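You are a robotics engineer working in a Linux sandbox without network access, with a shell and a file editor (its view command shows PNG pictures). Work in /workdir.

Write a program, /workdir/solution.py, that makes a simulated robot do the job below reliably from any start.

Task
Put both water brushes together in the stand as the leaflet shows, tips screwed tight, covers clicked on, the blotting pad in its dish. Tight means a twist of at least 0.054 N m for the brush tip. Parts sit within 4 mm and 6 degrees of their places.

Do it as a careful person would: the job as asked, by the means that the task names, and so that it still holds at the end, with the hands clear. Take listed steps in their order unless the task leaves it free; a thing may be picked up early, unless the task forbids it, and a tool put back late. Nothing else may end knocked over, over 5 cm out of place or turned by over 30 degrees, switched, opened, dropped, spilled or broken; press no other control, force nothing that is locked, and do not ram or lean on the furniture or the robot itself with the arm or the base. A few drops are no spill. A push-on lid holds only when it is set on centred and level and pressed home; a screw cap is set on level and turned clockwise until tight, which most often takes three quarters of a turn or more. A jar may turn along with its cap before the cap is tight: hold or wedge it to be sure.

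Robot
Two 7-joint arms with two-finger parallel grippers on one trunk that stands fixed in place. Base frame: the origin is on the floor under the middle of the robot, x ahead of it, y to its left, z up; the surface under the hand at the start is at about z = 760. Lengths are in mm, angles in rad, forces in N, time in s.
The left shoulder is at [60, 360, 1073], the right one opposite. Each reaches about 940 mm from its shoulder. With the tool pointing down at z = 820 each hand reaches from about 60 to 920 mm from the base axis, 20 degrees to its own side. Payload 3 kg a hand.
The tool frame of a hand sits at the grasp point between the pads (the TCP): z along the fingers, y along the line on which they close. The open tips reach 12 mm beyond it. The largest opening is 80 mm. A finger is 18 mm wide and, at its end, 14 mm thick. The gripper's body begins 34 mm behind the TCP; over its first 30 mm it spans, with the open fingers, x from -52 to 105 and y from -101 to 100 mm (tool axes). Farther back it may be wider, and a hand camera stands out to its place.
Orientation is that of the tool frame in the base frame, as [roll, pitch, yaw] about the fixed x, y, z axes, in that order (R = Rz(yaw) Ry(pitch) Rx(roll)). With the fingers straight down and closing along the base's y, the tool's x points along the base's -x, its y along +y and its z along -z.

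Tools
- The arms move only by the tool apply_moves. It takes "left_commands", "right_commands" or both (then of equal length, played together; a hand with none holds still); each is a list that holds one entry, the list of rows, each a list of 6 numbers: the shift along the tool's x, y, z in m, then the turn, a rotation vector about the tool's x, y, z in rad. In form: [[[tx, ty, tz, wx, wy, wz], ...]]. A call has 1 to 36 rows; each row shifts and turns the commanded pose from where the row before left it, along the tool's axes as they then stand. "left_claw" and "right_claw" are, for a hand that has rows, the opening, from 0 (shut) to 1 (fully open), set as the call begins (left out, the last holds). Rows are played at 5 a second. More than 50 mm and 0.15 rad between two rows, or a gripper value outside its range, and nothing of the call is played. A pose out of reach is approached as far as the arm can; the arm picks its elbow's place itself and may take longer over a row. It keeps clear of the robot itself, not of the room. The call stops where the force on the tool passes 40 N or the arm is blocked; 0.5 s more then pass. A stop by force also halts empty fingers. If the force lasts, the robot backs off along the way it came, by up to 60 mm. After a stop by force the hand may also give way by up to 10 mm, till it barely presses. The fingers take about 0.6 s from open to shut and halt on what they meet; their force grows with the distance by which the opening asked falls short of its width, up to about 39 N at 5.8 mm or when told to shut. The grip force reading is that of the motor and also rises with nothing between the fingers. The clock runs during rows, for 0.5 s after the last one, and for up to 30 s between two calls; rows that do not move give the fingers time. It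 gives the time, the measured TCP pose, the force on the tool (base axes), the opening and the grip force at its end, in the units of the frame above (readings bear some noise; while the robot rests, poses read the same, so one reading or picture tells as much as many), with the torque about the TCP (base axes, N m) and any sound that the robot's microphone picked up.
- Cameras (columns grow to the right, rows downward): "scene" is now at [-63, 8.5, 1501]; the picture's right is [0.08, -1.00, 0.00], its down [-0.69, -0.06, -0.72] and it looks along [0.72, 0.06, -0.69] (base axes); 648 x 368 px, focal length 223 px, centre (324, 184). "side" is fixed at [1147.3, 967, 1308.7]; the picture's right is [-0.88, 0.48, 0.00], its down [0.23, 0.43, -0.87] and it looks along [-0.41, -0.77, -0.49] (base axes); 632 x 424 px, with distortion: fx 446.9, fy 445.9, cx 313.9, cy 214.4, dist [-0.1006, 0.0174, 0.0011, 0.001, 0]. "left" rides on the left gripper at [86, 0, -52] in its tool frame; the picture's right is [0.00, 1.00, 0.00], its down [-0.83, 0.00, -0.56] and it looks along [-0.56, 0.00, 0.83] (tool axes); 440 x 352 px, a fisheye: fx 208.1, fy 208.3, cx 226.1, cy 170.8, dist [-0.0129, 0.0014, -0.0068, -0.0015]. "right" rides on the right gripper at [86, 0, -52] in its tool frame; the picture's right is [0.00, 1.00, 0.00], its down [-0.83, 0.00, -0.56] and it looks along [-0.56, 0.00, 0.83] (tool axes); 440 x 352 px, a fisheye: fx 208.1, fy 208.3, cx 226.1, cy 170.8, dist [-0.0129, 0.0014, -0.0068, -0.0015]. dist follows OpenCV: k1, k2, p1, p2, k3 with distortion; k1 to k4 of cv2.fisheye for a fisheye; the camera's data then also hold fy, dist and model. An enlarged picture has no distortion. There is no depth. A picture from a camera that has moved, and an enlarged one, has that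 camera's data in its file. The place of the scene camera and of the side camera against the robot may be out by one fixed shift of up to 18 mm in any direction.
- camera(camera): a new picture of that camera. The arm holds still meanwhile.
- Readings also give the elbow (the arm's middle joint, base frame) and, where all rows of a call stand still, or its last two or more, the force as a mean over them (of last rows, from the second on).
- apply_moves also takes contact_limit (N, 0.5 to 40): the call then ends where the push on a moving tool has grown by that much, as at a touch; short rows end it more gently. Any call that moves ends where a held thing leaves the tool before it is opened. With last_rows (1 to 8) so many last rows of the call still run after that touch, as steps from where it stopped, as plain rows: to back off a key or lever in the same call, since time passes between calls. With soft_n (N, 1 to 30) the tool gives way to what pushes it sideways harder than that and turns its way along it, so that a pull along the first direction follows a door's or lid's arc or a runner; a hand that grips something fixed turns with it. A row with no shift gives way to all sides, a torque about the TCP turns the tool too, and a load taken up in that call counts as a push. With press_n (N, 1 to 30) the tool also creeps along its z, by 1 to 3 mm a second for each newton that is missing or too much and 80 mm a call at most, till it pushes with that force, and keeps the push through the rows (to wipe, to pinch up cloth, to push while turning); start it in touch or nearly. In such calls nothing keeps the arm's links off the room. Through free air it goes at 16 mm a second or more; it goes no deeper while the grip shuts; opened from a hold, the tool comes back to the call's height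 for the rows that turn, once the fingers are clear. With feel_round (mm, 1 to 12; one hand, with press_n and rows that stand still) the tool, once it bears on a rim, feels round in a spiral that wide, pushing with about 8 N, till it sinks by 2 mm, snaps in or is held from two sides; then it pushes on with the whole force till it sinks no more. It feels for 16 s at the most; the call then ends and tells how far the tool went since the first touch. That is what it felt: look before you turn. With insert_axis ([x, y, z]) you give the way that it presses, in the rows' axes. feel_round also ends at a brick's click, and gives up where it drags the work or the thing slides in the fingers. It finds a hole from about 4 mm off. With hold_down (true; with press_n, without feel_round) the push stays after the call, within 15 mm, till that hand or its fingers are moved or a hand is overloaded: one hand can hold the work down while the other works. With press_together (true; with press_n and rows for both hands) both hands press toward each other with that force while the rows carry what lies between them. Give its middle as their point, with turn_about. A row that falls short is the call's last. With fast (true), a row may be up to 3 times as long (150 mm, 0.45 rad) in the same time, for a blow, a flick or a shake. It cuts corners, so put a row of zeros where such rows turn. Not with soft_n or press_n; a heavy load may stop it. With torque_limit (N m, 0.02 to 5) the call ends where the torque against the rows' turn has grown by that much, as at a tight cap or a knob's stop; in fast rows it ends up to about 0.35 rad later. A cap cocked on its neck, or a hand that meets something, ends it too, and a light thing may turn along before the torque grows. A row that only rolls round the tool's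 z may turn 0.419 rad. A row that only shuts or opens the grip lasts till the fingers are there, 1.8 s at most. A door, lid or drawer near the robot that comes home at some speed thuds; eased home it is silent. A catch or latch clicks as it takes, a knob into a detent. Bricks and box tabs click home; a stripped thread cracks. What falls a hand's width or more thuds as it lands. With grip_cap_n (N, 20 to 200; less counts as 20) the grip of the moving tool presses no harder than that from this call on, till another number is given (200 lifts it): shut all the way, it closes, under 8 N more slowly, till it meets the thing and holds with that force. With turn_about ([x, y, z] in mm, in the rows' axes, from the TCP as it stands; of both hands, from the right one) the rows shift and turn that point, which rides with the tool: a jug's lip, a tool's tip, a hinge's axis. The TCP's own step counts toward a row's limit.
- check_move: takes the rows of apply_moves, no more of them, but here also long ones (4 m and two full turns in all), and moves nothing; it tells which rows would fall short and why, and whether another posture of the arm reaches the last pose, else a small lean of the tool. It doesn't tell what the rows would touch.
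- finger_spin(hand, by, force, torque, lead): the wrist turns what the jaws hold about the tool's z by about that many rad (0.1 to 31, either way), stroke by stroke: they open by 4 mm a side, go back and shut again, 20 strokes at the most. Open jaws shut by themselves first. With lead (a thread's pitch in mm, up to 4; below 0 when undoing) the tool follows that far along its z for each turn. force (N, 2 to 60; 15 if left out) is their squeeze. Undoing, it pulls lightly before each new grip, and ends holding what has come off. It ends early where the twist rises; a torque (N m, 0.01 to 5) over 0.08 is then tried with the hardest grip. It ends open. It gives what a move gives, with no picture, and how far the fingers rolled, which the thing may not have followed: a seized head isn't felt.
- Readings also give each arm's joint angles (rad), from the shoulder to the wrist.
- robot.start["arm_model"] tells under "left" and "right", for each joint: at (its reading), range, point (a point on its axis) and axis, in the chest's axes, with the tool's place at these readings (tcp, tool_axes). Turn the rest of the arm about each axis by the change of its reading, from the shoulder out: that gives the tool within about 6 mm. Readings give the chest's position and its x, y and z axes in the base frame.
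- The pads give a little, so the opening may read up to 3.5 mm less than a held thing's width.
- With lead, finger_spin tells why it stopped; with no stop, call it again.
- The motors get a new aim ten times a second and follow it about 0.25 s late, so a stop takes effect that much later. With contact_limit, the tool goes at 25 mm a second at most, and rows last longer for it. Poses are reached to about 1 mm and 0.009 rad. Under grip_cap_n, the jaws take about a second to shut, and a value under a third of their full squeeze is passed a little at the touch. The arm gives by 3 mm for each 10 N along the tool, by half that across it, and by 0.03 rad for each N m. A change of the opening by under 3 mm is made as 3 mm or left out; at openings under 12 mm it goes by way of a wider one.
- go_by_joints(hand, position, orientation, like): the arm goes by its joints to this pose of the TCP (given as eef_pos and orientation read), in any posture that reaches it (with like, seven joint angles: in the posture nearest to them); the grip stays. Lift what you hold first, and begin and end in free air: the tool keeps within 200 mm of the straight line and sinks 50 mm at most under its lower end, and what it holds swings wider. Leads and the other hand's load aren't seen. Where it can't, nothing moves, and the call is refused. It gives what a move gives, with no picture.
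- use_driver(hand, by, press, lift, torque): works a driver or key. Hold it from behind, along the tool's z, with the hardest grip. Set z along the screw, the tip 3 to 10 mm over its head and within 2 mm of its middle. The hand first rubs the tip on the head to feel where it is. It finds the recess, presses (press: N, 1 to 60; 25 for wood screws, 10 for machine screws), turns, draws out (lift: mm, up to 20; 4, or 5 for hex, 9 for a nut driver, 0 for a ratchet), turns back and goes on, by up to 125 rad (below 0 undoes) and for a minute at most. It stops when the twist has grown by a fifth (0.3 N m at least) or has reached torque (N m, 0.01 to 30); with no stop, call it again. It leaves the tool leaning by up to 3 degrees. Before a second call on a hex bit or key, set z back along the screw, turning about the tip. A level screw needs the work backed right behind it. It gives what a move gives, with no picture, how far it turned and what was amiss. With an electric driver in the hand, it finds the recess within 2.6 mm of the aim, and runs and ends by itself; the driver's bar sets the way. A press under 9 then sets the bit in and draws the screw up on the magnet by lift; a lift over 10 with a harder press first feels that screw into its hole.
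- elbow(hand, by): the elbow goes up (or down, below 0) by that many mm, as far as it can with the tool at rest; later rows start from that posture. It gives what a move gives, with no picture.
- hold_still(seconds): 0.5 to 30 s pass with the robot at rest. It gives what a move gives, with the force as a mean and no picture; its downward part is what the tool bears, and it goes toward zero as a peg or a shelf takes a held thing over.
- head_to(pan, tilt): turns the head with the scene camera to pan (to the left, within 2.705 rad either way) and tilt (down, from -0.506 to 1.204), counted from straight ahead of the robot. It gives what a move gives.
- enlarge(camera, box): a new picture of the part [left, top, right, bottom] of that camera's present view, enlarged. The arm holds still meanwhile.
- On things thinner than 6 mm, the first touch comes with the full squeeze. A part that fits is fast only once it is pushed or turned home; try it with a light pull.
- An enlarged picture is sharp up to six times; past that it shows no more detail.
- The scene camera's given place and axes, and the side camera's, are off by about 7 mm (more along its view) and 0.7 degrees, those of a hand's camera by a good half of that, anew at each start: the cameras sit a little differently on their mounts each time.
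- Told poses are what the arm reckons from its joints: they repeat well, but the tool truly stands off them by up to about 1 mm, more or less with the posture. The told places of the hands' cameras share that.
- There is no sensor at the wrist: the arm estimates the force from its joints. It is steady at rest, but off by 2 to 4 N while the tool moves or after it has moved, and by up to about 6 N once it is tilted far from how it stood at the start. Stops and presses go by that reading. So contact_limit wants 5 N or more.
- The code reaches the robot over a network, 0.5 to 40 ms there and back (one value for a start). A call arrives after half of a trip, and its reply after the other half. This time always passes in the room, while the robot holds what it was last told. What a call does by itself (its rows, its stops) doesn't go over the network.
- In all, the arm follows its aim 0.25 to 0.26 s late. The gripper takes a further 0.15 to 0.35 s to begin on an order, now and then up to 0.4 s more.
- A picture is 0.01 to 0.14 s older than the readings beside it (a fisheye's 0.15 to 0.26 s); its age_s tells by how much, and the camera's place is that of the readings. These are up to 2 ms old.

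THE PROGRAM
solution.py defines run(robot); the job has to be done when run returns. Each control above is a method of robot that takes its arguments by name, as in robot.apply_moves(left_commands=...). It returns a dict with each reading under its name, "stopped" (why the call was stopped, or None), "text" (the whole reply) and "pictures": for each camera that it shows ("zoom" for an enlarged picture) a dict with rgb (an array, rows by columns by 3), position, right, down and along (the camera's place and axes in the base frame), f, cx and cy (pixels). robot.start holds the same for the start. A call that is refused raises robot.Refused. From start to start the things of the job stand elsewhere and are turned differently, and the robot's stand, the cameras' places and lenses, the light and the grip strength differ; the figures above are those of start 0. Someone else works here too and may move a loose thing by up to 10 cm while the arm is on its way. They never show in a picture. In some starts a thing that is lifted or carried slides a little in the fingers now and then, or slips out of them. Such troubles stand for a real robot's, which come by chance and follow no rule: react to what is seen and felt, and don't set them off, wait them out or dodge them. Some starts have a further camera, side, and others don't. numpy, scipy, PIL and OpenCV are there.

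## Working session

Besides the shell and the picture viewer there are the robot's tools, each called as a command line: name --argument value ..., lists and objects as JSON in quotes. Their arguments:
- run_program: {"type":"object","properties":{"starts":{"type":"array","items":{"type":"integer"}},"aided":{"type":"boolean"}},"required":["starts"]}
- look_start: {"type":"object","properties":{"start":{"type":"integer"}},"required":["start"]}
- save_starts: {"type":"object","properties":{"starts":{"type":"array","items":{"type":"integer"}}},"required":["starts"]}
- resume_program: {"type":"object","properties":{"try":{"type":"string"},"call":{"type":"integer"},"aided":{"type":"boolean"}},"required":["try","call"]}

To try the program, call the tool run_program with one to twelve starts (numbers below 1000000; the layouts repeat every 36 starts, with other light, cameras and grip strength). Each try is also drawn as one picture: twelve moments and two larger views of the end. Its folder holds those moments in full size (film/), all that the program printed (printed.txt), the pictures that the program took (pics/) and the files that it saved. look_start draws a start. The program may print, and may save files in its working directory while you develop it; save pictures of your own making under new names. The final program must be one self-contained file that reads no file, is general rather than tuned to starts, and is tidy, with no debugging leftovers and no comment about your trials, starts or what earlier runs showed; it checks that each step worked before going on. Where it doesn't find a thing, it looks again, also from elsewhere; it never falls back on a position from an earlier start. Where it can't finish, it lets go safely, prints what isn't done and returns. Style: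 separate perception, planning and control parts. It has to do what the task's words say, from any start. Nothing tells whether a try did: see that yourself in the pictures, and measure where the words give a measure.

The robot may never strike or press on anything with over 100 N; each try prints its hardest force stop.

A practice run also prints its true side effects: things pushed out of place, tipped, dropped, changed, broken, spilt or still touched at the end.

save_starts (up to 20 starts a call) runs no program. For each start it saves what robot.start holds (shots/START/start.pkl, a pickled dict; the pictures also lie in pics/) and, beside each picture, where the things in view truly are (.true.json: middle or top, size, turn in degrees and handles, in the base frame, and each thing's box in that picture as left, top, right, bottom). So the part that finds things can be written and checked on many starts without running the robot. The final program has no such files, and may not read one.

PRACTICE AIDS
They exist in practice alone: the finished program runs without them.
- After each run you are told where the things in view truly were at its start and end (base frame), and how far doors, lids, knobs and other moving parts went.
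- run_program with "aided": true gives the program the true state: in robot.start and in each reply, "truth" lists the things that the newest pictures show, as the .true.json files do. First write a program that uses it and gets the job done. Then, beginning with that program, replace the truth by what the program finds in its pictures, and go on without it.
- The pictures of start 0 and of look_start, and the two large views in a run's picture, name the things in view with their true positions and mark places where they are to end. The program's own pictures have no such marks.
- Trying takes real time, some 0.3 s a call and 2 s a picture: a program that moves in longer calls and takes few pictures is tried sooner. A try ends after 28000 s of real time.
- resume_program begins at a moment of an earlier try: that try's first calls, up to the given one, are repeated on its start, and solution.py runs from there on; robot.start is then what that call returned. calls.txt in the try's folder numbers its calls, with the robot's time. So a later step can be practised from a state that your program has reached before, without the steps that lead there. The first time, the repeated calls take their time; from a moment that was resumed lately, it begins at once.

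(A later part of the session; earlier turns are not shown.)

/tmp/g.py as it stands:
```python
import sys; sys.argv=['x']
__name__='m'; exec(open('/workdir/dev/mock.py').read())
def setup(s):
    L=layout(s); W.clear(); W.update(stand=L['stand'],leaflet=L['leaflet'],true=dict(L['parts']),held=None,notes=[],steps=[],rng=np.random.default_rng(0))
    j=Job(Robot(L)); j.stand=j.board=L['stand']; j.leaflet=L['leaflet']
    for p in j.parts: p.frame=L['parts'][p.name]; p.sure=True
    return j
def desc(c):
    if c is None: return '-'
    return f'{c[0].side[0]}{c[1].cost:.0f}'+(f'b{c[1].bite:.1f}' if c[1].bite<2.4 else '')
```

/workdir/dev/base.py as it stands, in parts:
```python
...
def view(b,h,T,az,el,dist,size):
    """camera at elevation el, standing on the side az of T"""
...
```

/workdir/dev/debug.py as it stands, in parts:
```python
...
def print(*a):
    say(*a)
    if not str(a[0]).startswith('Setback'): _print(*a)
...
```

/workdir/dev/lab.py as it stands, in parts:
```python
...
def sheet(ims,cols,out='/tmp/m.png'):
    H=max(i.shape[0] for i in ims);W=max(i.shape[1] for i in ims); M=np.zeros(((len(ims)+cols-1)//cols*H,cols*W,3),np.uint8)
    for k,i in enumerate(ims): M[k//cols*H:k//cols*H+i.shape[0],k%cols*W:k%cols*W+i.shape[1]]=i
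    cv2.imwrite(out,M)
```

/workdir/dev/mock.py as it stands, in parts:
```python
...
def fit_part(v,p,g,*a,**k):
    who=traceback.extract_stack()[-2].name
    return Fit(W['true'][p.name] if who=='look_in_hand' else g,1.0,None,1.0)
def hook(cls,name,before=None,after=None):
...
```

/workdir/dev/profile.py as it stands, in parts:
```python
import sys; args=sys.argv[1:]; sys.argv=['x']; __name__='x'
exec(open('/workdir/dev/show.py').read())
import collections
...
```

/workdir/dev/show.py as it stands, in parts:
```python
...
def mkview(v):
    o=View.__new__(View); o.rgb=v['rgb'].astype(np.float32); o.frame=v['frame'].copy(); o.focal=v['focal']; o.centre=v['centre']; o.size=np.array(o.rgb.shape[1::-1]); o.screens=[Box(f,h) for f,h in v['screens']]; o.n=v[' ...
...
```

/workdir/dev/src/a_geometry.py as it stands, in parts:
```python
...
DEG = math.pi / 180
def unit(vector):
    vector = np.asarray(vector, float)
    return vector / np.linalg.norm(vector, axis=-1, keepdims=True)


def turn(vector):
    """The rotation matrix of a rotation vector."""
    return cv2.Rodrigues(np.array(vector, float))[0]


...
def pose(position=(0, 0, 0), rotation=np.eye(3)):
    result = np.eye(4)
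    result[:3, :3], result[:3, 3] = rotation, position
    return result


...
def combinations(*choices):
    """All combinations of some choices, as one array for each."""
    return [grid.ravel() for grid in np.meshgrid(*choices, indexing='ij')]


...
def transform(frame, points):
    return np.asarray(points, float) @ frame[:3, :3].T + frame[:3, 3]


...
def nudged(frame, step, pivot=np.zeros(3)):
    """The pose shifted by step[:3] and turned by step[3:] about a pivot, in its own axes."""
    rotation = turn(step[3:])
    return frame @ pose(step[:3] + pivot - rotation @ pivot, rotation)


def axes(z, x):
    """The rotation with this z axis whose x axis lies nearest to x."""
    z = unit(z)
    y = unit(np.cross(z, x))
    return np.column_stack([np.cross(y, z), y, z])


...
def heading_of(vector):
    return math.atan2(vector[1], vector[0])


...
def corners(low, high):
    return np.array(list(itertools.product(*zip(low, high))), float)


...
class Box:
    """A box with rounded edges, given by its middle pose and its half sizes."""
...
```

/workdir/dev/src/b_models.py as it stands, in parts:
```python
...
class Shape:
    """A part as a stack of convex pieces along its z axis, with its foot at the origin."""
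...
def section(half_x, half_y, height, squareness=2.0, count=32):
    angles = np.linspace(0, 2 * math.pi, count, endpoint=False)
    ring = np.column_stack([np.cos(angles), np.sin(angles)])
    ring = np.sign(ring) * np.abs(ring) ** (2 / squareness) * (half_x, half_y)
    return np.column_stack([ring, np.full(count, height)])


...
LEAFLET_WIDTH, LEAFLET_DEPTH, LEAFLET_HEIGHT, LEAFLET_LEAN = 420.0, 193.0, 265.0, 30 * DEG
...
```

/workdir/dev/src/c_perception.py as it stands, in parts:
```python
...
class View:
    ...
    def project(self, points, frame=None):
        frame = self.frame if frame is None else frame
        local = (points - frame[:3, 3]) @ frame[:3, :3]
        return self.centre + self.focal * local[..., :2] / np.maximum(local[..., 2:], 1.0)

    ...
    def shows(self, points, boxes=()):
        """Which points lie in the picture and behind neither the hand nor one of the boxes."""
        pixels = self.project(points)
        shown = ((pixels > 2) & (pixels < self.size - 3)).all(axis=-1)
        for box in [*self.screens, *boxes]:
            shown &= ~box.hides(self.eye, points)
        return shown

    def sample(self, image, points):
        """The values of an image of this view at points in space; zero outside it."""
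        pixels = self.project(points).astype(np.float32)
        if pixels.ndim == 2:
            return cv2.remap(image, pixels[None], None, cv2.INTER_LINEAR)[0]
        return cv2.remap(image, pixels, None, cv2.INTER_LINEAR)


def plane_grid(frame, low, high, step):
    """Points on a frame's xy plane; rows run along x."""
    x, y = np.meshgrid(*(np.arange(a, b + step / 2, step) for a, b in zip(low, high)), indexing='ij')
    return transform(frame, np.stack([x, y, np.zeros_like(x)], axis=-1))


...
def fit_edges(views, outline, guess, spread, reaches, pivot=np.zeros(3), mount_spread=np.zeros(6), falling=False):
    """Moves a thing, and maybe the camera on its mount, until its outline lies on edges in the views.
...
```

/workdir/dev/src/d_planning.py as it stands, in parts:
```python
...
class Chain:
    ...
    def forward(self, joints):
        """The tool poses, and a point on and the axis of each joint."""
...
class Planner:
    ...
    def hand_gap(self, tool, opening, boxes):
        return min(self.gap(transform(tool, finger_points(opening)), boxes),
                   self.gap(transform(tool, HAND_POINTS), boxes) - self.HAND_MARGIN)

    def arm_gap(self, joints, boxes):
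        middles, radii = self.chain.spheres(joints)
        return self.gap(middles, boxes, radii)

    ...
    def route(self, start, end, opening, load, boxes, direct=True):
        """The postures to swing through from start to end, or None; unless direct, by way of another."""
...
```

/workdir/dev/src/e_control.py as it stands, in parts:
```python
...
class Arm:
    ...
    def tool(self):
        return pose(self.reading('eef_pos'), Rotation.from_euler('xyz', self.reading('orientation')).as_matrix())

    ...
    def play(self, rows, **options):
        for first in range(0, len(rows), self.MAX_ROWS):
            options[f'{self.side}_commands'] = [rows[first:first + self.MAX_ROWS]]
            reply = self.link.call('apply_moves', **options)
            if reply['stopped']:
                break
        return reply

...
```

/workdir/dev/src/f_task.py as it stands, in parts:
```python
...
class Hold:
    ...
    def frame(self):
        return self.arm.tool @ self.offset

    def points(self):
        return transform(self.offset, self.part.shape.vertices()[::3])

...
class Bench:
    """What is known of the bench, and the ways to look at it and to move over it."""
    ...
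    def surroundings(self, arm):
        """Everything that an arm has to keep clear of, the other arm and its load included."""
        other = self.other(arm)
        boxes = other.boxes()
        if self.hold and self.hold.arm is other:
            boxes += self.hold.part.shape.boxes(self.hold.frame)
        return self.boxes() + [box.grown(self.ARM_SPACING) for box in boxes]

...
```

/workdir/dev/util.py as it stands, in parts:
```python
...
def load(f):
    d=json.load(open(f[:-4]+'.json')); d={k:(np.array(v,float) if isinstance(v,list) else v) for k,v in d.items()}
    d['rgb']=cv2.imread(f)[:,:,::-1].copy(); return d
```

View /tmp/m.png

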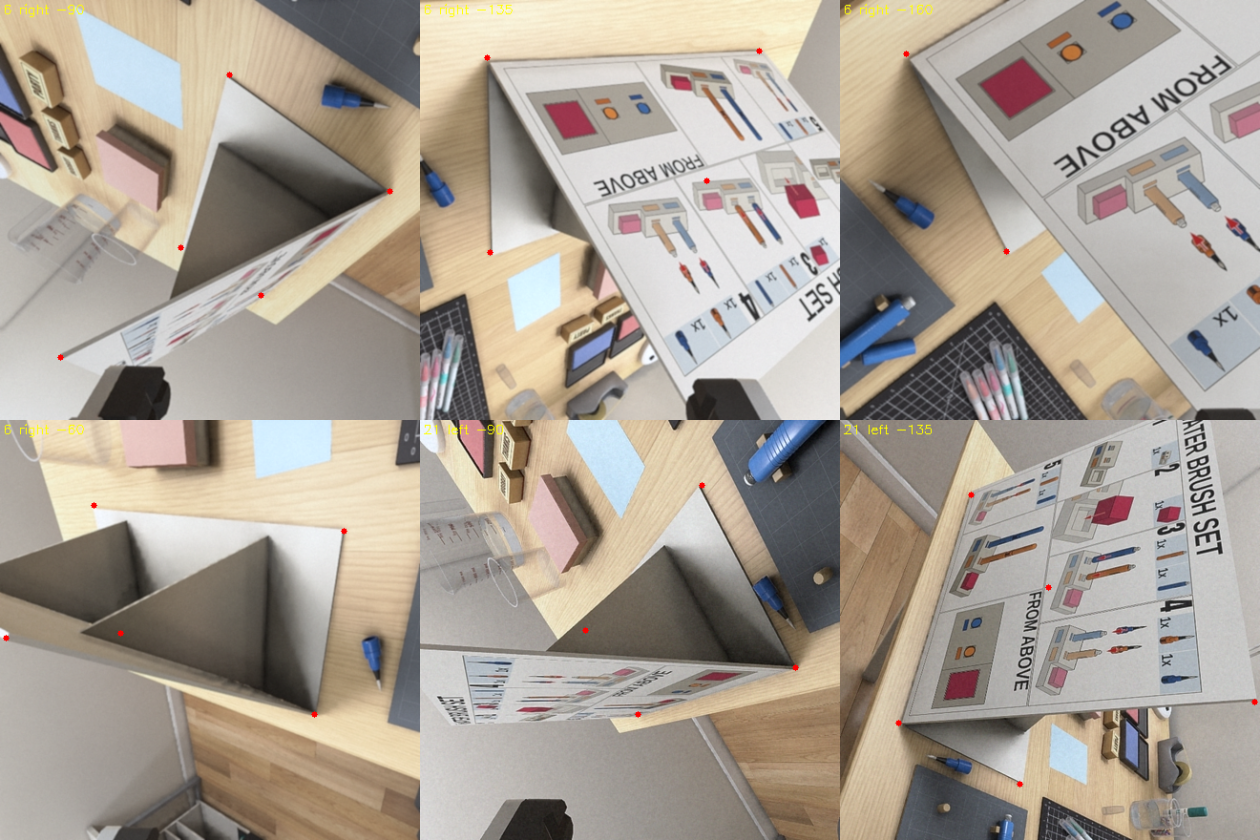

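```bash
cd /workdir; cat > /tmp/k.py <<'E'
__name__='m'; exec(open('/workdir/dev/show.py').read())
TR={3:(733,554,-91),6:(702,489,-95),9:(730,446,-95),12:(758,475,-88),21:(627,497,-90),22:(724,476,-91)}
def truec(s):
    x,y,w=TR[s]; a=(w+90)*DEG; return pose(np.array((x,y,892.5))-turn(Z*a)@(96.5,210,132.5),turn(Z*a))
slant = LEAFLET_HEIGHT / math.cos(LEAFLET_LEAN)
LEAFLET=Shape('leaflet',[(corners((0,0,0),(LEAFLET_DEPTH,LEAFLET_WIDTH,1)),'colour'),(corners((0,0,0),(2,LEAFLET_WIDTH,slant))@turn(Y*LEAFLET_LEAN).T,'colour')],[],LEAFLET_HEIGHT)
def outl(view,frame):
    lines=[((0,0,1),(LEAFLET_DEPTH,0,1)),((LEAFLET_DEPTH,0,1),(LEAFLET_DEPTH,70,1)),((1,0,0),(LEAFLET_HEIGHT*math.tan(LEAFLET_LEAN)+1,0,LEAFLET_HEIGHT)),((0,0,0),(0,200,0))]
    P=np.vstack([np.linspace(a,b,32)[1:-1] for a,b in lines]); Dr=np.repeat([unit(np.subtract(b,a)) for a,b in lines],30,axis=0)
    al=unit(view.project(transform(frame,P+Dr))-view.project(transform(frame,P))); N=al[:,::-1]*(1,-1)
    sh=view.shows(transform(frame,P)); return P[sh],N[sh]
ims=[]; rng=np.random.default_rng(0)
for s in TR:
    D=pickle.load(open(f'/workdir/runs/033_start{s}/leaflet.pkl','rb')); c=truec(s); o=[]
    for side in('left','right'):
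      for bs in ((-90,-135),(-135,-60),(-90,)):
        V=[mkview(v) for sd,b,v,_ in D['views'] if sd==side and b in bs]; R=[]
        for k in range(6):
            g=nudged(D['leaflet'],rng.normal(size=6)*(4,4,0,0,0,.015)) if k else D['leaflet']
            f=fit_edges(V,outl,g,np.array((8,8,0,0,0,.04)),(20,14,10,7,5,3,2),np.array((60,0,0.)))
            R.append([*(transform(f.frame,(60,0,0))-transform(c,(60,0,0)))[:2],(heading_of(f.frame[:3,0])-heading_of(c[:3,0]))/DEG,f.support])
        R=np.array(R); print(s,side,bs,R[0],'worst',R[np.abs(R[:,:2]).max(axis=1).argmax()])
E
python3 /tmp/k.py
```

```text
3 left (-90, -135) [-0.09  1.3  -0.16  0.88] worst [-0.1   1.33 -0.17  0.87]
3 left (-135, -60) [-0.78  0.3   0.2   0.8 ] worst [-0.84  0.35  0.15  0.78]
3 left (-90,) [-0.42  3.16 -1.31  0.78] worst [-0.46  3.5  -1.4   0.8 ]
3 right (-90, -135) [0.4  0.89 0.18 0.84] worst [0.39 0.89 0.17 0.84]
3 right (-135, -60) [-0.49  0.87 -0.17  0.8 ] worst [-0.5   0.88 -0.18  0.8 ]
3 right (-90,) [-0.43  2.59 -1.24  0.72] worst [-0.44  2.63 -1.29  0.73]
6 left (-90, -135) [ 1.29  1.28 -0.28  0.81] worst [ 1.36  1.34 -0.32  0.82]
6 left (-135, -60) [0.58 0.47 0.12 0.9 ] worst [0.59 0.45 0.15 0.9 ]
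6 left (-90,) [ 1.08  1.77 -0.28  0.73] worst [ 1.08  1.79 -0.29  0.73]
6 right (-90, -135) [ 1.96  1.76 -0.11  0.81] worst [ 1.97  1.77 -0.11  0.81]
6 right (-135, -60) [1.12 1.15 0.07 0.77] worst [1.12 1.17 0.06 0.77]
6 right (-90,) [ 1.94  1.66 -0.    0.81] worst [1.94 1.62 0.04 0.81]
9 left (-90, -135) [ 1.96  0.68 -0.16  0.86] worst [ 1.96  0.68 -0.16  0.86]
9 left (-135, -60) [ 1.2   0.73 -0.3   0.91] worst [ 1.2   0.72 -0.29  0.91]
9 left (-90,) [ 1.89  0.49 -0.02  0.78] worst [ 1.89  0.48 -0.01  0.78]
9 right (-90, -135) [ 2.01 -0.26  0.23  0.84] worst [ 2.03 -0.27  0.24  0.84]
9 right (-135, -60) [ 1.77 -0.33  0.17  0.91] worst [ 1.78 -0.33  0.17  0.91]
9 right (-90,) [ 1.8  -0.1   0.12  0.77] worst [ 1.8  -0.1   0.13  0.77]
12 left (-90, -135) [ 0.36  2.32 -0.05  0.86] worst [ 0.34  2.36 -0.11  0.87]
12 left (-135, -60) [-0.32  1.41  0.31  0.96] worst [-0.33  1.41  0.3   0.96]
12 left (-90,) [ 0.19  2.68 -0.2   0.97] worst [ 0.19  2.69 -0.2   0.97]
12 right (-90, -135) [ 0.91  2.18 -0.07  0.85] worst [ 0.92  2.2  -0.07  0.85]
12 right (-135, -60) [1.24 0.63 0.22 0.99] worst [1.24 0.63 0.22 0.99]
12 right (-90,) [ 0.95  1.79 -0.09  0.88] worst [ 0.94  1.8  -0.1   0.88]
21 left (-90, -135) [0.82 2.01 0.73 0.74] worst [0.82 2.01 0.73 0.74]
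21 left (-135, -60) [1.09 1.83 0.27 0.9 ] worst [1.09 1.83 0.27 0.9 ]
21 left (-90,) [ 0.93  5.45 -1.88  0.69] worst [ 0.86  5.49 -1.93  0.67]
21 right (-90, -135) [ 1.73  2.28 -0.03  0.9 ] worst [ 1.73  2.28 -0.03  0.9 ]
21 right (-135, -60) [ 1.03  1.77 -0.15  0.92] worst [ 1.03  1.78 -0.15  0.92]
21 right (-90,) [1.67 1.97 0.14 0.93] worst [1.67 1.98 0.13 0.93]
22 left (-90, -135) [-0.17  1.51 -0.58  0.89] worst [-0.18  1.52 -0.58  0.89]
22 left (-135, -60) [-0.4   0.68 -0.48  0.91] worst [-0.4   0.69 -0.48  0.91]
22 left (-90,) [-0.18  1.39 -0.45  0.82] worst [-0.17  1.43 -0.47  0.82]
22 right (-90, -135) [0.38 2.5  0.15 0.75] worst [0.36 2.52 0.14 0.75]
22 right (-135, -60) [-0.54  2.42 -0.15  0.73] worst [-0.61  2.44 -0.18  0.74]
22 right (-90,) [-0.59  4.23 -1.08  0.79] worst [-0.57  4.37 -1.08  0.79]
```

```bash
cd /workdir; cat > /tmp/ends.py <<'E'
__name__='m'; exec(open('/workdir/dev/show.py').read())
import os
out=[]
for d in sorted(glob.glob('/workdir/runs/0[23]*_start*')):
    if not os.path.exists(d+'/log.pkl') or int(d.split('/')[-1][:3])<28: continue
    try: L,V=pickle.load(open(d+'/log.pkl','rb'))
    except Exception as e: print(d,e); continue
    last=None
    for e in L:
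        if e['what']=='fit' and e['kind']=='cover' and e['who'] in('measure_lying','take','look_in_hand') and e['support']>0.55 and e['cover']>0.5 and e['views']!=last:
            last=e['views']
            if d.endswith('032_start1') and max(last)>1700: continue
            for n,f in zip(e['views'],e['frames']): out.append(dict(run=d.split('/')[-1],who=e['who'],colour=e['colour'],view=dict(V[n],frame=f),frame=e['frame'],boxes=e['boxes']))
pickle.dump(out,open('/tmp/ends.pkl','wb')); print(len(out))
E
python3 /tmp/ends.py; cat > /tmp/k.py <<'E'
__name__='m'; exec(open('/workdir/dev/show.py').read())
D=pickle.load(open('/tmp/ends.pkl','rb')); ims=[]
def ends(f): return [f@pose(rotation=turn(X*math.pi)), f@pose(Z*48)]
for e in D:
    v=mkview(e['view'])
    for E in ends(e['frame']):
        c=E[:3,2]@unit(v.eye-E[:3,3])
        if c>0.15 and e['run'].startswith('032') and e['who']!='look_in_hand':
            R=pose(E[:3,3],axes(unit(v.eye-E[:3,3]),-E[:3,2])); g=plane_grid(R,(-11,-11),(11,11),0.2)
            im=np.ascontiguousarray(np.clip(v.sample(v.rgb,g),0,255).astype(np.uint8)[:,:,::-1])
            cv2.putText(im,f"{e['run'][9:]} {v.n} {c:.2f}",(1,10),0,0.35,(0,255,0),1); ims.append(im)
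print(len(ims)); sheet(ims[:88],11)
E
python3 /tmp/k.py
```

```text
440
127
```

View /tmp/m.png

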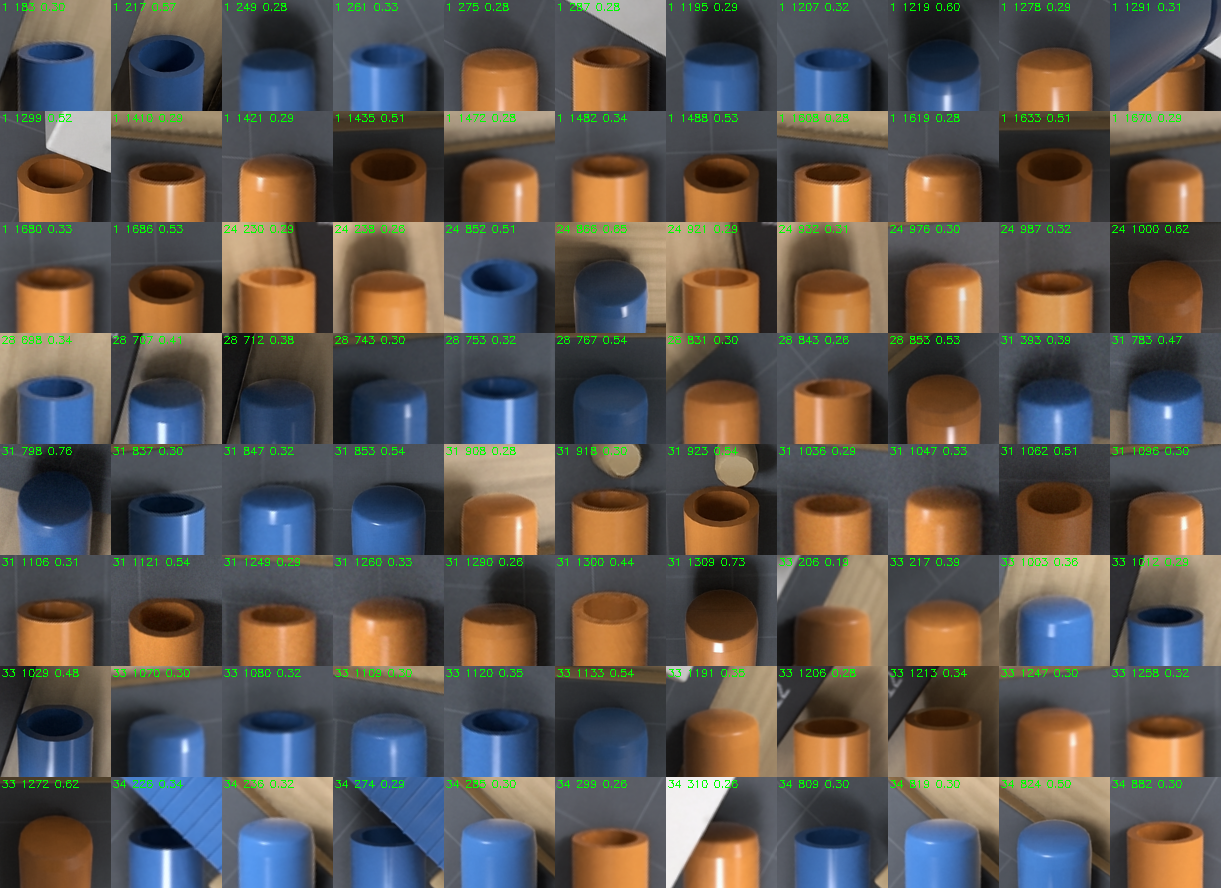

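```bash
cd /workdir; cat > /tmp/k.py <<'E'
__name__='m'; exec(open('/workdir/dev/show.py').read())
D=pickle.load(open('/tmp/ends.pkl','rb')); R=[]
def ends(f): return [f@pose(rotation=turn(X*math.pi)), f@pose(Z*48)]
def bore(view,E):
    b=np.log(view.rgb.sum(axis=2)+10)
    F=pose(E[:3,3],axes(E[:3,2],view.eye-E[:3,3]))
    sh=np.column_stack(combinations((0,),(-.5,-.25,0,.25,.5),np.arange(-2,2.1,0.2)))
    I=[view.sample(b,transform(F,section(r,r,0)[None]+sh[:,None])) for r in (4.7,6.4)]
    c=I[1]-I[0]
    return np.percentile(c,25,axis=1).max(), np.percentile(c,40,axis=1).max()
for e in D:
    v=mkview(e['view'])
    for k,E in enumerate(ends(e['frame'])):
        c=E[:3,2]@unit(v.eye-E[:3,3])
        if c>0.15:
            vis=v.shows(transform(E,section(7,7,0)),[Box(f,h) for f,h in e['boxes']]).mean()
            Rr=pose(E[:3,3],axes(unit(v.eye-E[:3,3]),-E[:3,2])); g=plane_grid(Rr,(-10,-10),(10,10),0.22)
            im=np.ascontiguousarray(np.clip(v.sample(v.rgb,g),0,255).astype(np.uint8)[:,:,::-1]); m=bore(v,E)
            cv2.putText(im,f"{m[0]:.2f} {m[1]:.2f}",(1,10),0,0.35,(0,255,0),1);cv2.putText(im,f"c{c:.2f} v{vis:.1f}",(1,86),0,0.35,(0,255,0),1); R.append((m[0],m[1],c,vis,im))
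R.sort(key=lambda r:r[0]); M=np.array([r[0] for r in R]); print(len(R),np.histogram(M,np.arange(-.1,.4,.02)))
sel=[r[-1] for r in R if 0.015<r[0]<0.11]; print(len(sel)); sheet(sel[::max(1,len(sel)//130)][:143],13)
E
python3 /tmp/k.py
```

```text
413 (array([ 0,  1,  1,  9, 23, 44, 51, 42, 31, 30, 12,  9,  7,  6,  6,  5,  2,  4,  6,  4, 10,  9,  3,  4]), array([-0.1 , -0.08, -0.06, -0.04, -0.02,  0.  ,  0.02,  0.04,  0.06,  0.08,  0.1 ,  0.12,  0.14,  0.16,  0.18,  0.2 ,  0.22,  0.24,  0.26,  0.28,  0.3 ,  0.32,  0.34,  0.36,  0.38]))
170
```

View /tmp/m.png

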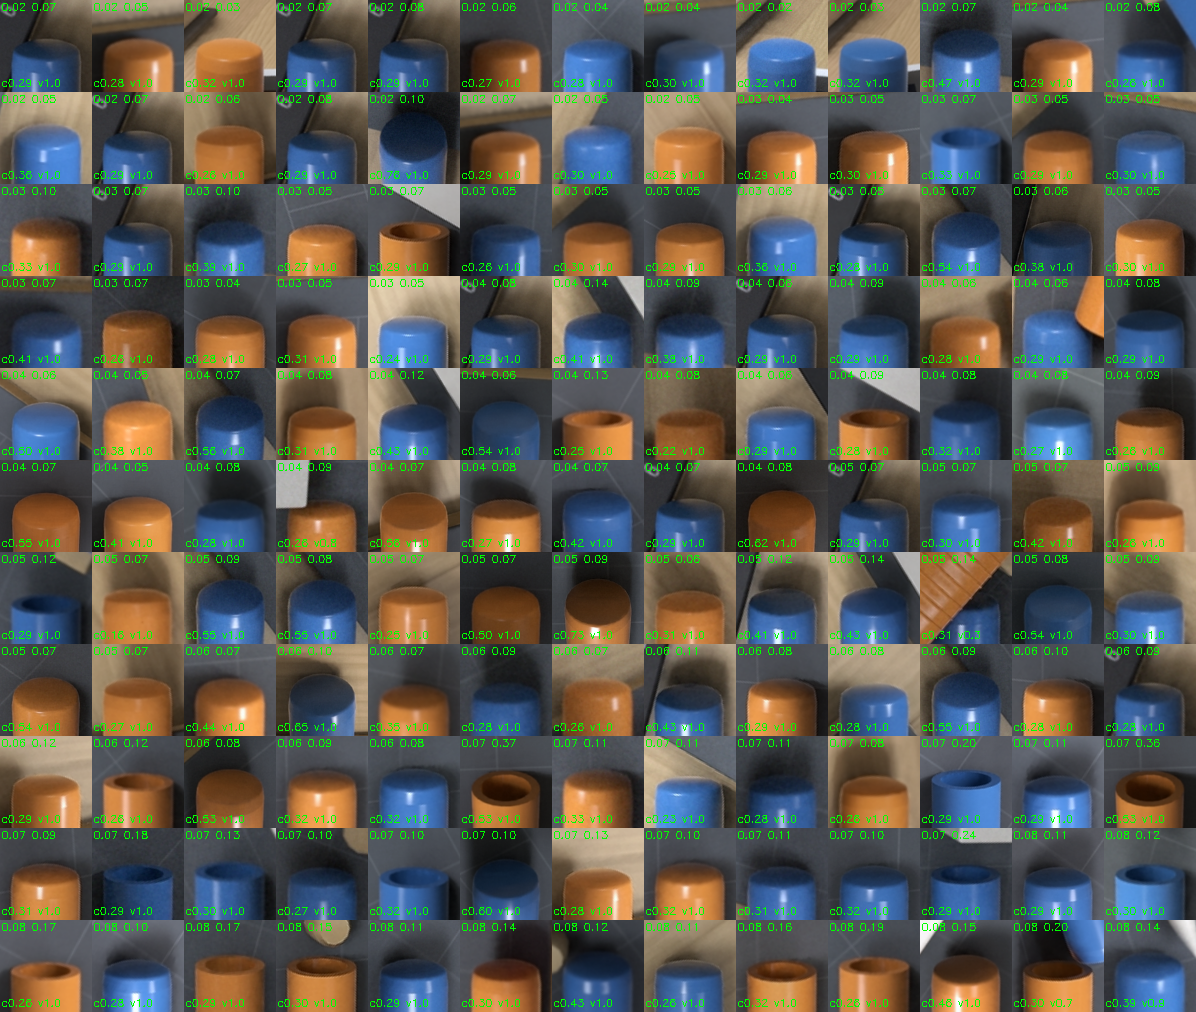

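```bash
cd /workdir; python3 - <<'E'
s=open('/tmp/k.py').read()
i=s.index('def bore'); j=s.index('for e in D:')
s=s[:i]+'''def bore(view,E):
    b=np.log(view.rgb.sum(axis=2)+10)
    F=pose(E[:3,3],axes(E[:3,2],view.eye-E[:3,3]))
    sh=np.column_stack(combinations((0,),(-.5,-.25,0,.25,.5),np.arange(-2,2.1,0.15)))
    def I(rs): return view.sample(b,transform(F,np.vstack([section(r,r,0,count=24) for r in rs])[None]+sh[:,None]))
    ring,inner=I((6.4,6.8)),I((2.5,3.7,4.7))
    m=np.median(ring,axis=1,keepdims=True)
    sc=np.median(np.abs(inner-m),axis=1)/(np.percentile(np.abs(ring-m),70,axis=1)+0.02)
    return sc.max(), sh[sc.argmax(),2]
'''+s[j:]
s=s.replace("np.arange(-.1,.4,.02)","np.arange(0,5,.25)").replace("0.015<r[0]<0.11","0.9<r[0]<2.6")
open('/tmp/k.py','w').write(s)
E
python3 /tmp/k.py
```

```text
413 (array([ 2, 20, 54, 54, 30, 21, 20,  9, 10, 11, 14,  8,  6,  6,  5,  3,  9,  2,  9]), array([0.  , 0.25, 0.5 , 0.75, 1.  , 1.25, 1.5 , 1.75, 2.  , 2.25, 2.5 , 2.75, 3.  , 3.25, 3.5 , 3.75, 4.  , 4.25, 4.5 , 4.75]))
123
```

View /tmp/m.png

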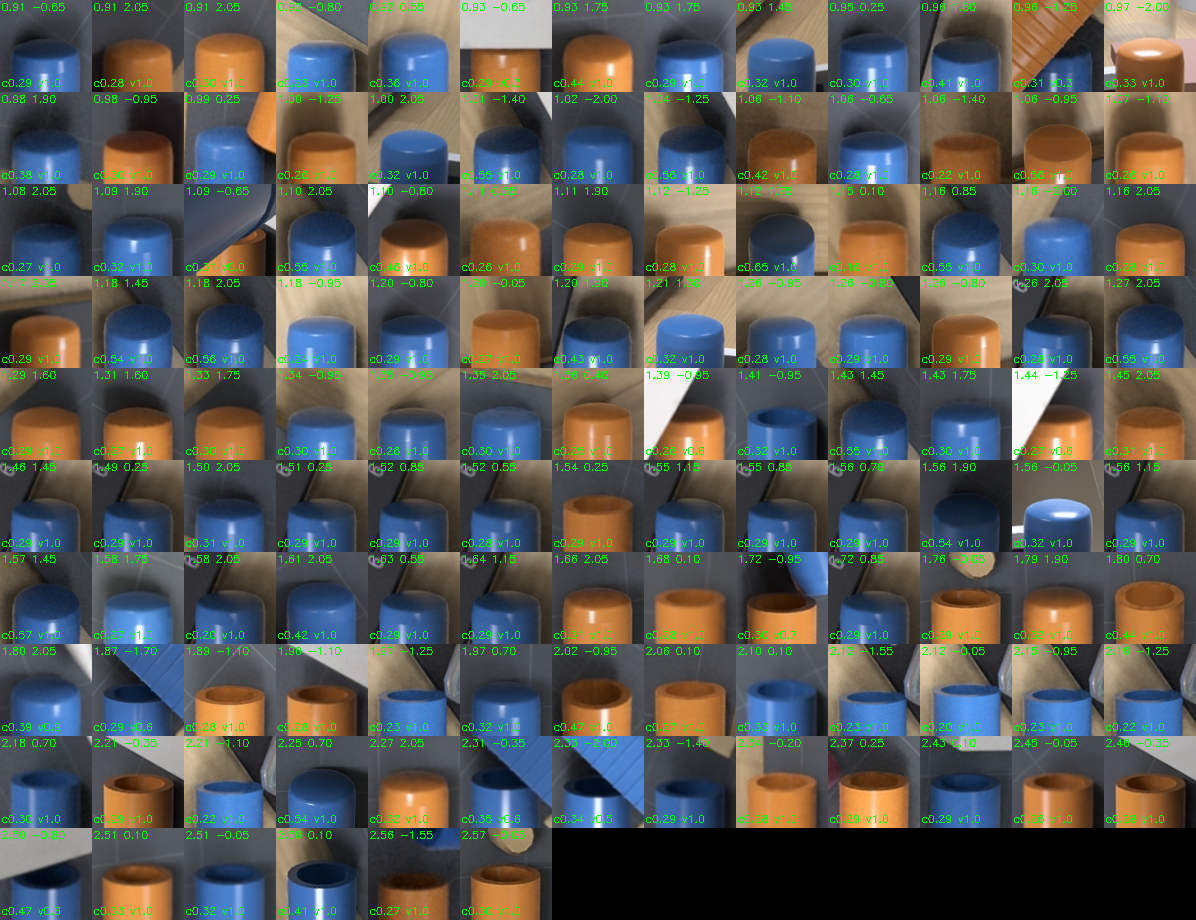

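```bash
cd /workdir; python3 - <<'E'
s=open('/tmp/k.py').read()
i=s.index('def bore'); j=s.index('for e in D:')
s=s[:i]+'''def bore(view,E):
    b=np.log(view.rgb+10)
    F=pose(E[:3,3],axes(E[:3,2],view.eye-E[:3,3]))
    sh=np.column_stack(combinations((0,),(-.5,-.25,0,.25,.5),np.arange(-1.8,0.8,0.15)))
    def I(rs): return view.sample(b,transform(F,np.vstack([section(r,r,0,count=24) for r in rs])[None]+sh[:,None]))
    ring,inner=I((6.3,6.7)),I((2.5,3.7,4.7))
    m=np.median(ring,axis=1,keepdims=True)
    sc=np.median(np.abs((inner-m).mean(axis=2)),axis=1)/(np.percentile(np.abs(ring-m).mean(axis=2),75,axis=1)+0.02)
    return sc.max(), sh[sc.argmax(),2]
'''+s[j:]
s=s.replace("0.9<r[0]<2.6","0.62<r[0]<2.0")
open('/tmp/k.py','w').write(s)
E
python3 /tmp/k.py
```

```text
413 (array([ 5, 67, 84, 44,  6, 11,  7, 12,  6,  9,  8,  3,  8,  8,  2,  4,  8,  7,  3]), array([0.  , 0.25, 0.5 , 0.75, 1.  , 1.25, 1.5 , 1.75, 2.  , 2.25, 2.5 , 2.75, 3.  , 3.25, 3.5 , 3.75, 4.  , 4.25, 4.5 , 4.75]))
124
```

View /tmp/m.png

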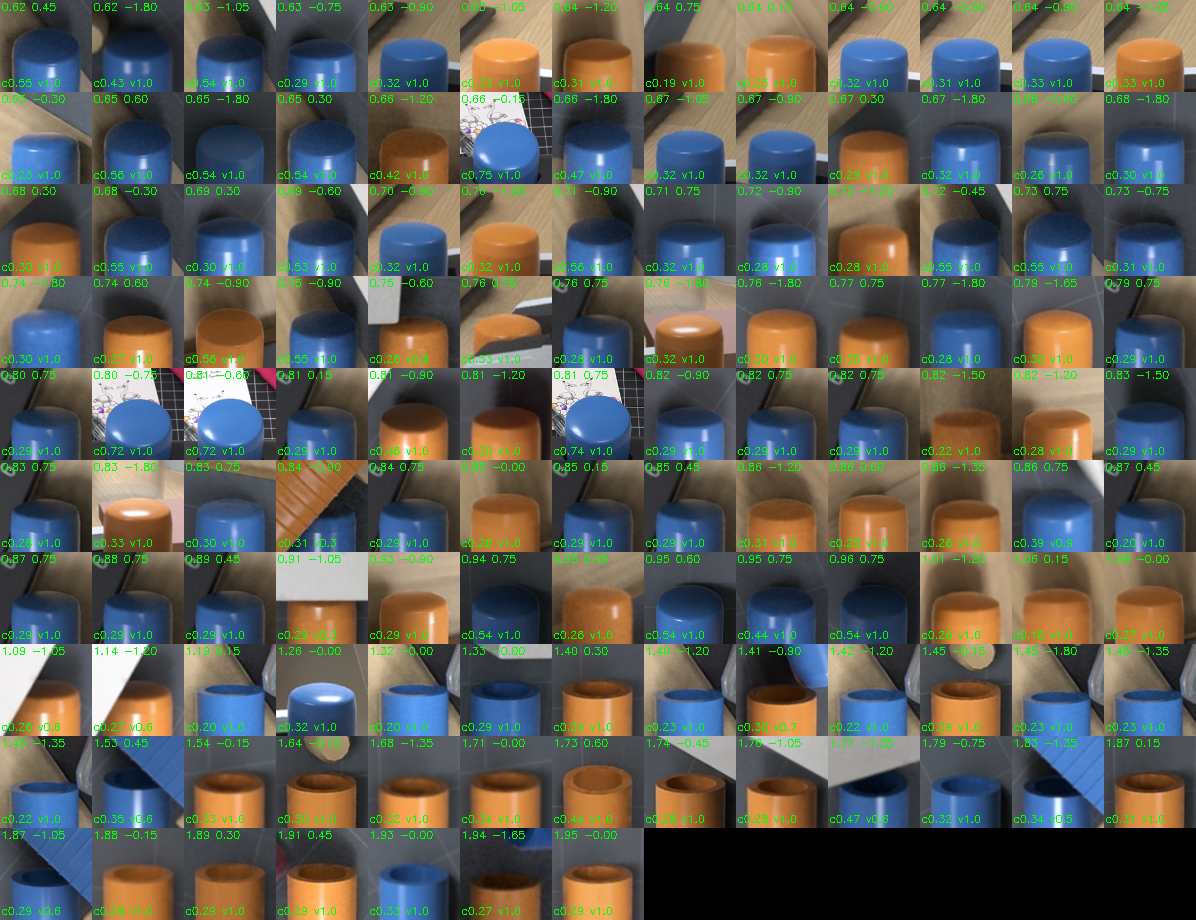

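```bash
cd /workdir; cp -r dev/src dev/src_v3; export OMP_NUM_THREADS=1 OPENBLAS_NUM_THREADS=1; cat > /tmp/l.py <<'E'
import sys; A=sys.argv[1:]
exec(open('/tmp/g.py').read())
_go=Bench.go
class Stop(BaseException): pass
def go(s,arm,postures,goal=None,alone=True):
    try: _go(s,arm,postures,goal,alone)
    except Trouble:
        P=arm.planner; B=s.surroundings(arm); load=s.hold.points() if s.hold else None
        print('from',arm.joints,arm.tool[:3,3],arm.tool[:3,2],'gaps',P.arm_gap(arm.joints,B),P.hand_gap(arm.tool,arm.opening,B))
        for q in postures:
            T=P.chain.forward(q)[0][0]; print('to',q,T[:3,3],T[:3,2],P.arm_gap(q,B),P.hand_gap(T,arm.opening,B), 'ready->',P.route(P.ready,q,arm.opening,load,B) is not None)
        print('->ready',P.route(arm.joints,P.ready,arm.opening,load,B) is not None, P.arm_gap(P.ready,B))
        import os; sys.stdout.flush(); os._exit(0)
Bench.go=go
play(int(A[0]))
E
python3 /tmp/l.py 10 & python3 /tmp/l.py 12; wait
```

```text
(no output)
```

```bash
cd /workdir; export OMP_NUM_THREADS=1 OPENBLAS_NUM_THREADS=1; sed -i 's/^        P=arm.planner/        import builtins; print=builtins.print; P=arm.planner/' /tmp/l.py; python3 /tmp/l.py 10 & python3 /tmp/l.py 12; wait
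```

```text
from [ 0.24  0.98  0.    1.19  0.3   0.98 -1.49] [789.8  139.3  827.51] [-0.05 -0.24 -0.97] gaps 29.145225864664212 17.523306017527233
to [ 0.42  0.56  0.12  2.01 -2.44  0.88 -0.43] [687.55  65.98 894.26] [ 0.97  0.   -0.24] 40.0 37.0 ready-> True
to [ 0.71  0.57 -0.19  1.99 -2.39  0.79 -0.32] [687.55  65.98 894.26] [ 0.97  0.   -0.24] 40.0 37.0 ready-> True
to [ 1.05  0.65 -0.56  1.96 -2.35  0.66 -0.17] [687.55  65.98 894.26] [ 0.97  0.   -0.24] 40.0 37.0 ready-> True
->ready True 40.0
from [ 0.33  0.67 -0.02  1.76  0.4   0.69 -1.55] [690.14 132.93 827.19] [-0.02 -0.24 -0.97] gaps 32.16564809354084 17.684448368706846
to [ 0.47  0.41  0.18  2.31 -2.38  1.04 -0.36] [588.01  66.35 887.86] [ 0.97 -0.   -0.24] 40.0 37.0 ready-> True
to [ 0.76  0.41 -0.11  2.29 -2.35  0.96 -0.29] [588.01  66.35 887.86] [ 0.97 -0.   -0.24] 40.0 37.0 ready-> True
to [ 0.16  0.45  0.49  2.32 -2.42  1.12 -0.44] [588.01  66.35 887.86] [ 0.97 -0.   -0.24] 40.0 37.0 ready-> True
->ready True 40.0
```

```bash
cd /workdir; for s in 1 33 34 31; do grep -E "choose_grasp blue barrel|take blue barrel (l|r)|Setback: the blue b|let_go blue barrel" runs/032_start$s/trace.txt | cut -c1-150; grep "look_in_hand blue barrel" runs/032_start$s/trace.txt | sed 's/.*true//' | tr '\n' ';' | cut -c1-700; echo; done; grep -h -E "choose_grasp.*(b|bite )(0|1)\.[0-9]|^.*take .* w " runs/032_start{1,33}/trace.txt | grep -A1 -E "bite (0|1)\." | cut -c1-160
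```

```text
[311 392s] choose_grasp blue barrel none 
[311 392s] choose_grasp blue barrel left bite 8.0 off [ 4. -0. 44.] toolz [-1. -0. -0.] open 27 cost -0.1 q [ 0.63  1.07 -0.52  1.13  0.52  1.06  1.67
[332 424s] take blue barrel left w 16.3 F 28.2 
[373 478s] choose_grasp blue barrel right bite 2.7 off [ 8.98 -1.26 52.26] toolz [-0.96  0.14 -0.24] open 27 cost 4.1 q [ 0.32  0.67  0.06  1.82  0.3 
[388 501s] take blue barrel right w 16.2 F 28.3 
[480 604s] Setback: the blue barrel would not go into its seat.
[506 637s] choose_grasp blue barrel right bite 4.7 off [ 7.15 -1.01 56.89] toolz [-0.98  0.14 -0.12] open 27 cost 2.7 q [ 0.35  0.68  0.02  1.77  0.13
[524 662s] take blue barrel right w 16.2 F 28.0 
[614 763s] Setback: the blue barrel would not go into its seat.
[640 796s] choose_grasp blue barrel right bite 2.7 off [ 8.98 -1.26 52.26] toolz [-0.96  0.14 -0.24] open 27 cost 4.1 q [ 0.31  0.67  0.06  1.81  0.31
[655 818s] take blue barrel right w 16.2 F 27.9 
[747 922s] Setback: the blue barrel would not go into its seat.
[773 956s] choose_grasp blue barrel right bite 2.7 off [ 9.07  0.   52.26] toolz [-0.97 -0.   -0.24] open 27 cost 3.1 q [ 0.34  0.66  0.05  1.85  0.25
[788 977s] take blue barrel right w 16.2 F 27.9 
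[819 1016s] let_go blue barrel  
 [-0.41  0.31  0.24] yaw 83.0 tilt 0; [-0.7   0.25  0.74] yaw 83.0 tilt 1; [-0.46  0.84 -0.43] yaw 83.0 tilt 1; [-0.86  0.96  0.27] yaw 83.0 tilt 1; [-0.61  0.96 -0.51] yaw 83.0 tilt 0; [-0.87  0.57  0.18] yaw 83.0 tilt 0; [-0.49  0.11  0.02] yaw 83.0 tilt 0; [-0.5   0.43 -0.02] yaw 83.0 tilt 1; [-0.74  0.57  0.49] yaw 84.0 tilt 0; [-0.42  0.74 -0.23] yaw 84.0 tilt 1; [-0.24  0.62  0.11] yaw 84.0 tilt 1; [ 0.09  0.67 -0.02] yaw 84.0 tilt 0; [-0.78  1.02  0.74] yaw 89.0 tilt 0;

[240 291s] choose_grasp blue barrel none 
[240 291s] choose_grasp blue barrel left bite 8.0 off [ 4.  0. 44.] toolz [-1. -0.  0.] open 27 cost -0.1 q [ 0.27  0.77 -0.01  1.56 -0.    0.81 -1.31
[256 315s] take blue barrel left w 16.5 F 32.7 
[318 396s] choose_grasp blue barrel right bite 2.7 off [ 8.98 -1.26 52.26] toolz [-0.96  0.14 -0.24] open 27 cost 4.1 q [ 0.4   0.63  0.1   1.91  0.24
[339 428s] take blue barrel right w 16.2 F 33.1 
[432 529s] Setback: the blue barrel would not go into its seat.
[459 562s] choose_grasp blue barrel right bite 3.2 off [ 8.75  0.   57.07] toolz [-0.99  0.   -0.12] open 27 cost 3.3 q [ 0.51  0.62 -0.01  1.9  -0.  
[475 585s] take blue barrel right w 16.2 F 33.2 
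[480 595s] Setback: the blue barrel sat badly in the fingers.
[507 628s] choose_grasp blue barrel right bite 2.7 off [ 8.98 -1.26 52.26] toolz [-0.96  0.14 -0.24] open 27 cost 4.1 q [ 0.4   0.63  0.1   1.9   0.26
[522 650s] take blue barrel right w 16.2 F 33.0 
[610 745s] Setback: the blue barrel would not go into its seat.
[637 778s] choose_grasp blue barrel right bite 2.7 off [ 9.07  0.   52.26] toolz [-0.97  0.   -0.24] open 27 cost 3.1 q [ 0.35  0.62  0.16  1.94  0.02
[652 799s] take blue barrel right w 16.2 F 33.0 
[680 834s] let_go blue barrel  
 [ 0.36  0.2  -0.91] yaw 84.0 tilt 0; [ 0.54 -0.49 -1.26] yaw 84.0 tilt 0; [ 0.19 -0.56 -1.25] yaw 84.0 tilt 0; [ 0.79 -0.15 -1.47] yaw 83.0 tilt 0; [ 0.38  0.02 -0.49] yaw 84.0 tilt 0; [ 0.    0.23 -1.13] yaw 84.0 tilt 0; [ 0.   -0.46 -1.73] yaw 84.0 tilt 0; [ 0.03 -0.4  -1.01] yaw 84.0 tilt 0; [ 0.33  0.17 -0.58] yaw 88.0 tilt 0;

[333 409s] choose_grasp blue barrel none 
[333 409s] choose_grasp blue barrel left bite 8.0 off [ 4. -0. 34.] toolz [-1.  0. -0.] open 27 cost 1.2 q [ 0.28  0.79 -0.    1.52  0.    0.83 -1.29]
[346 430s] take blue barrel left w 16.3 F 43.9 
[386 484s] choose_grasp blue barrel none 
[386 484s] choose_grasp blue barrel right bite 3.3 off [ 8.7 -0.  44. ] toolz [-1. -0.  0.] open 27 cost 2.0 q [ 0.51  0.67  0.01  1.76 -0.11  0.68 -0
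[405 511s] take blue barrel right w 16.3 F 43.9 
[436 555s] choose_grasp blue barrel right bite 3.2 off [ 8.66 -1.22 57.07] toolz [-0.98  0.14 -0.12] open 22 cost 5.3 q [ 0.4   0.64  0.09  1.84  0.11
[452 579s] take blue barrel right w 16.3 F 43.6 
[481 616s] let_go blue barrel  
 [ 0.27 -0.16 -1.08] yaw 85.0 tilt 0;

[225 267s] choose_grasp blue barrel left bite 9.0 off [ 1.99  0.   50.24] toolz [-0.99 -0.   -0.12] open 27 cost 0.3 q [ 0.28  0.82  0.02  1.49  0.15 
[241 291s] take blue barrel left w 16.2 F 35.6 
[270 329s] let_go blue barrel  
 [-0.89  0.19  0.55] yaw 90.0 tilt 1;

[206 247s] choose_grasp blue cover left bite 0.9 off [12.86  0.56 11.55] toolz [-0.96 -0.04  0.26] open 39 cost 18.8 q [ 0.29  1.22  0.    0.81  0.2   0.93 -0.4
[225 275s] take blue cover left w 13.8 F 28.1 
--
[1012 1498s] choose_grasp blue cover left bite 0.8 off [11.2 -0.  24. ] toolz [-1.  0.  0.] open 25 cost 12.9 q [ 0.61  1.14 -0.68  1.12  0.68  1.1   1.81] 
[1037 1534s] take blue cover left w 13.8 F 33.0 
```

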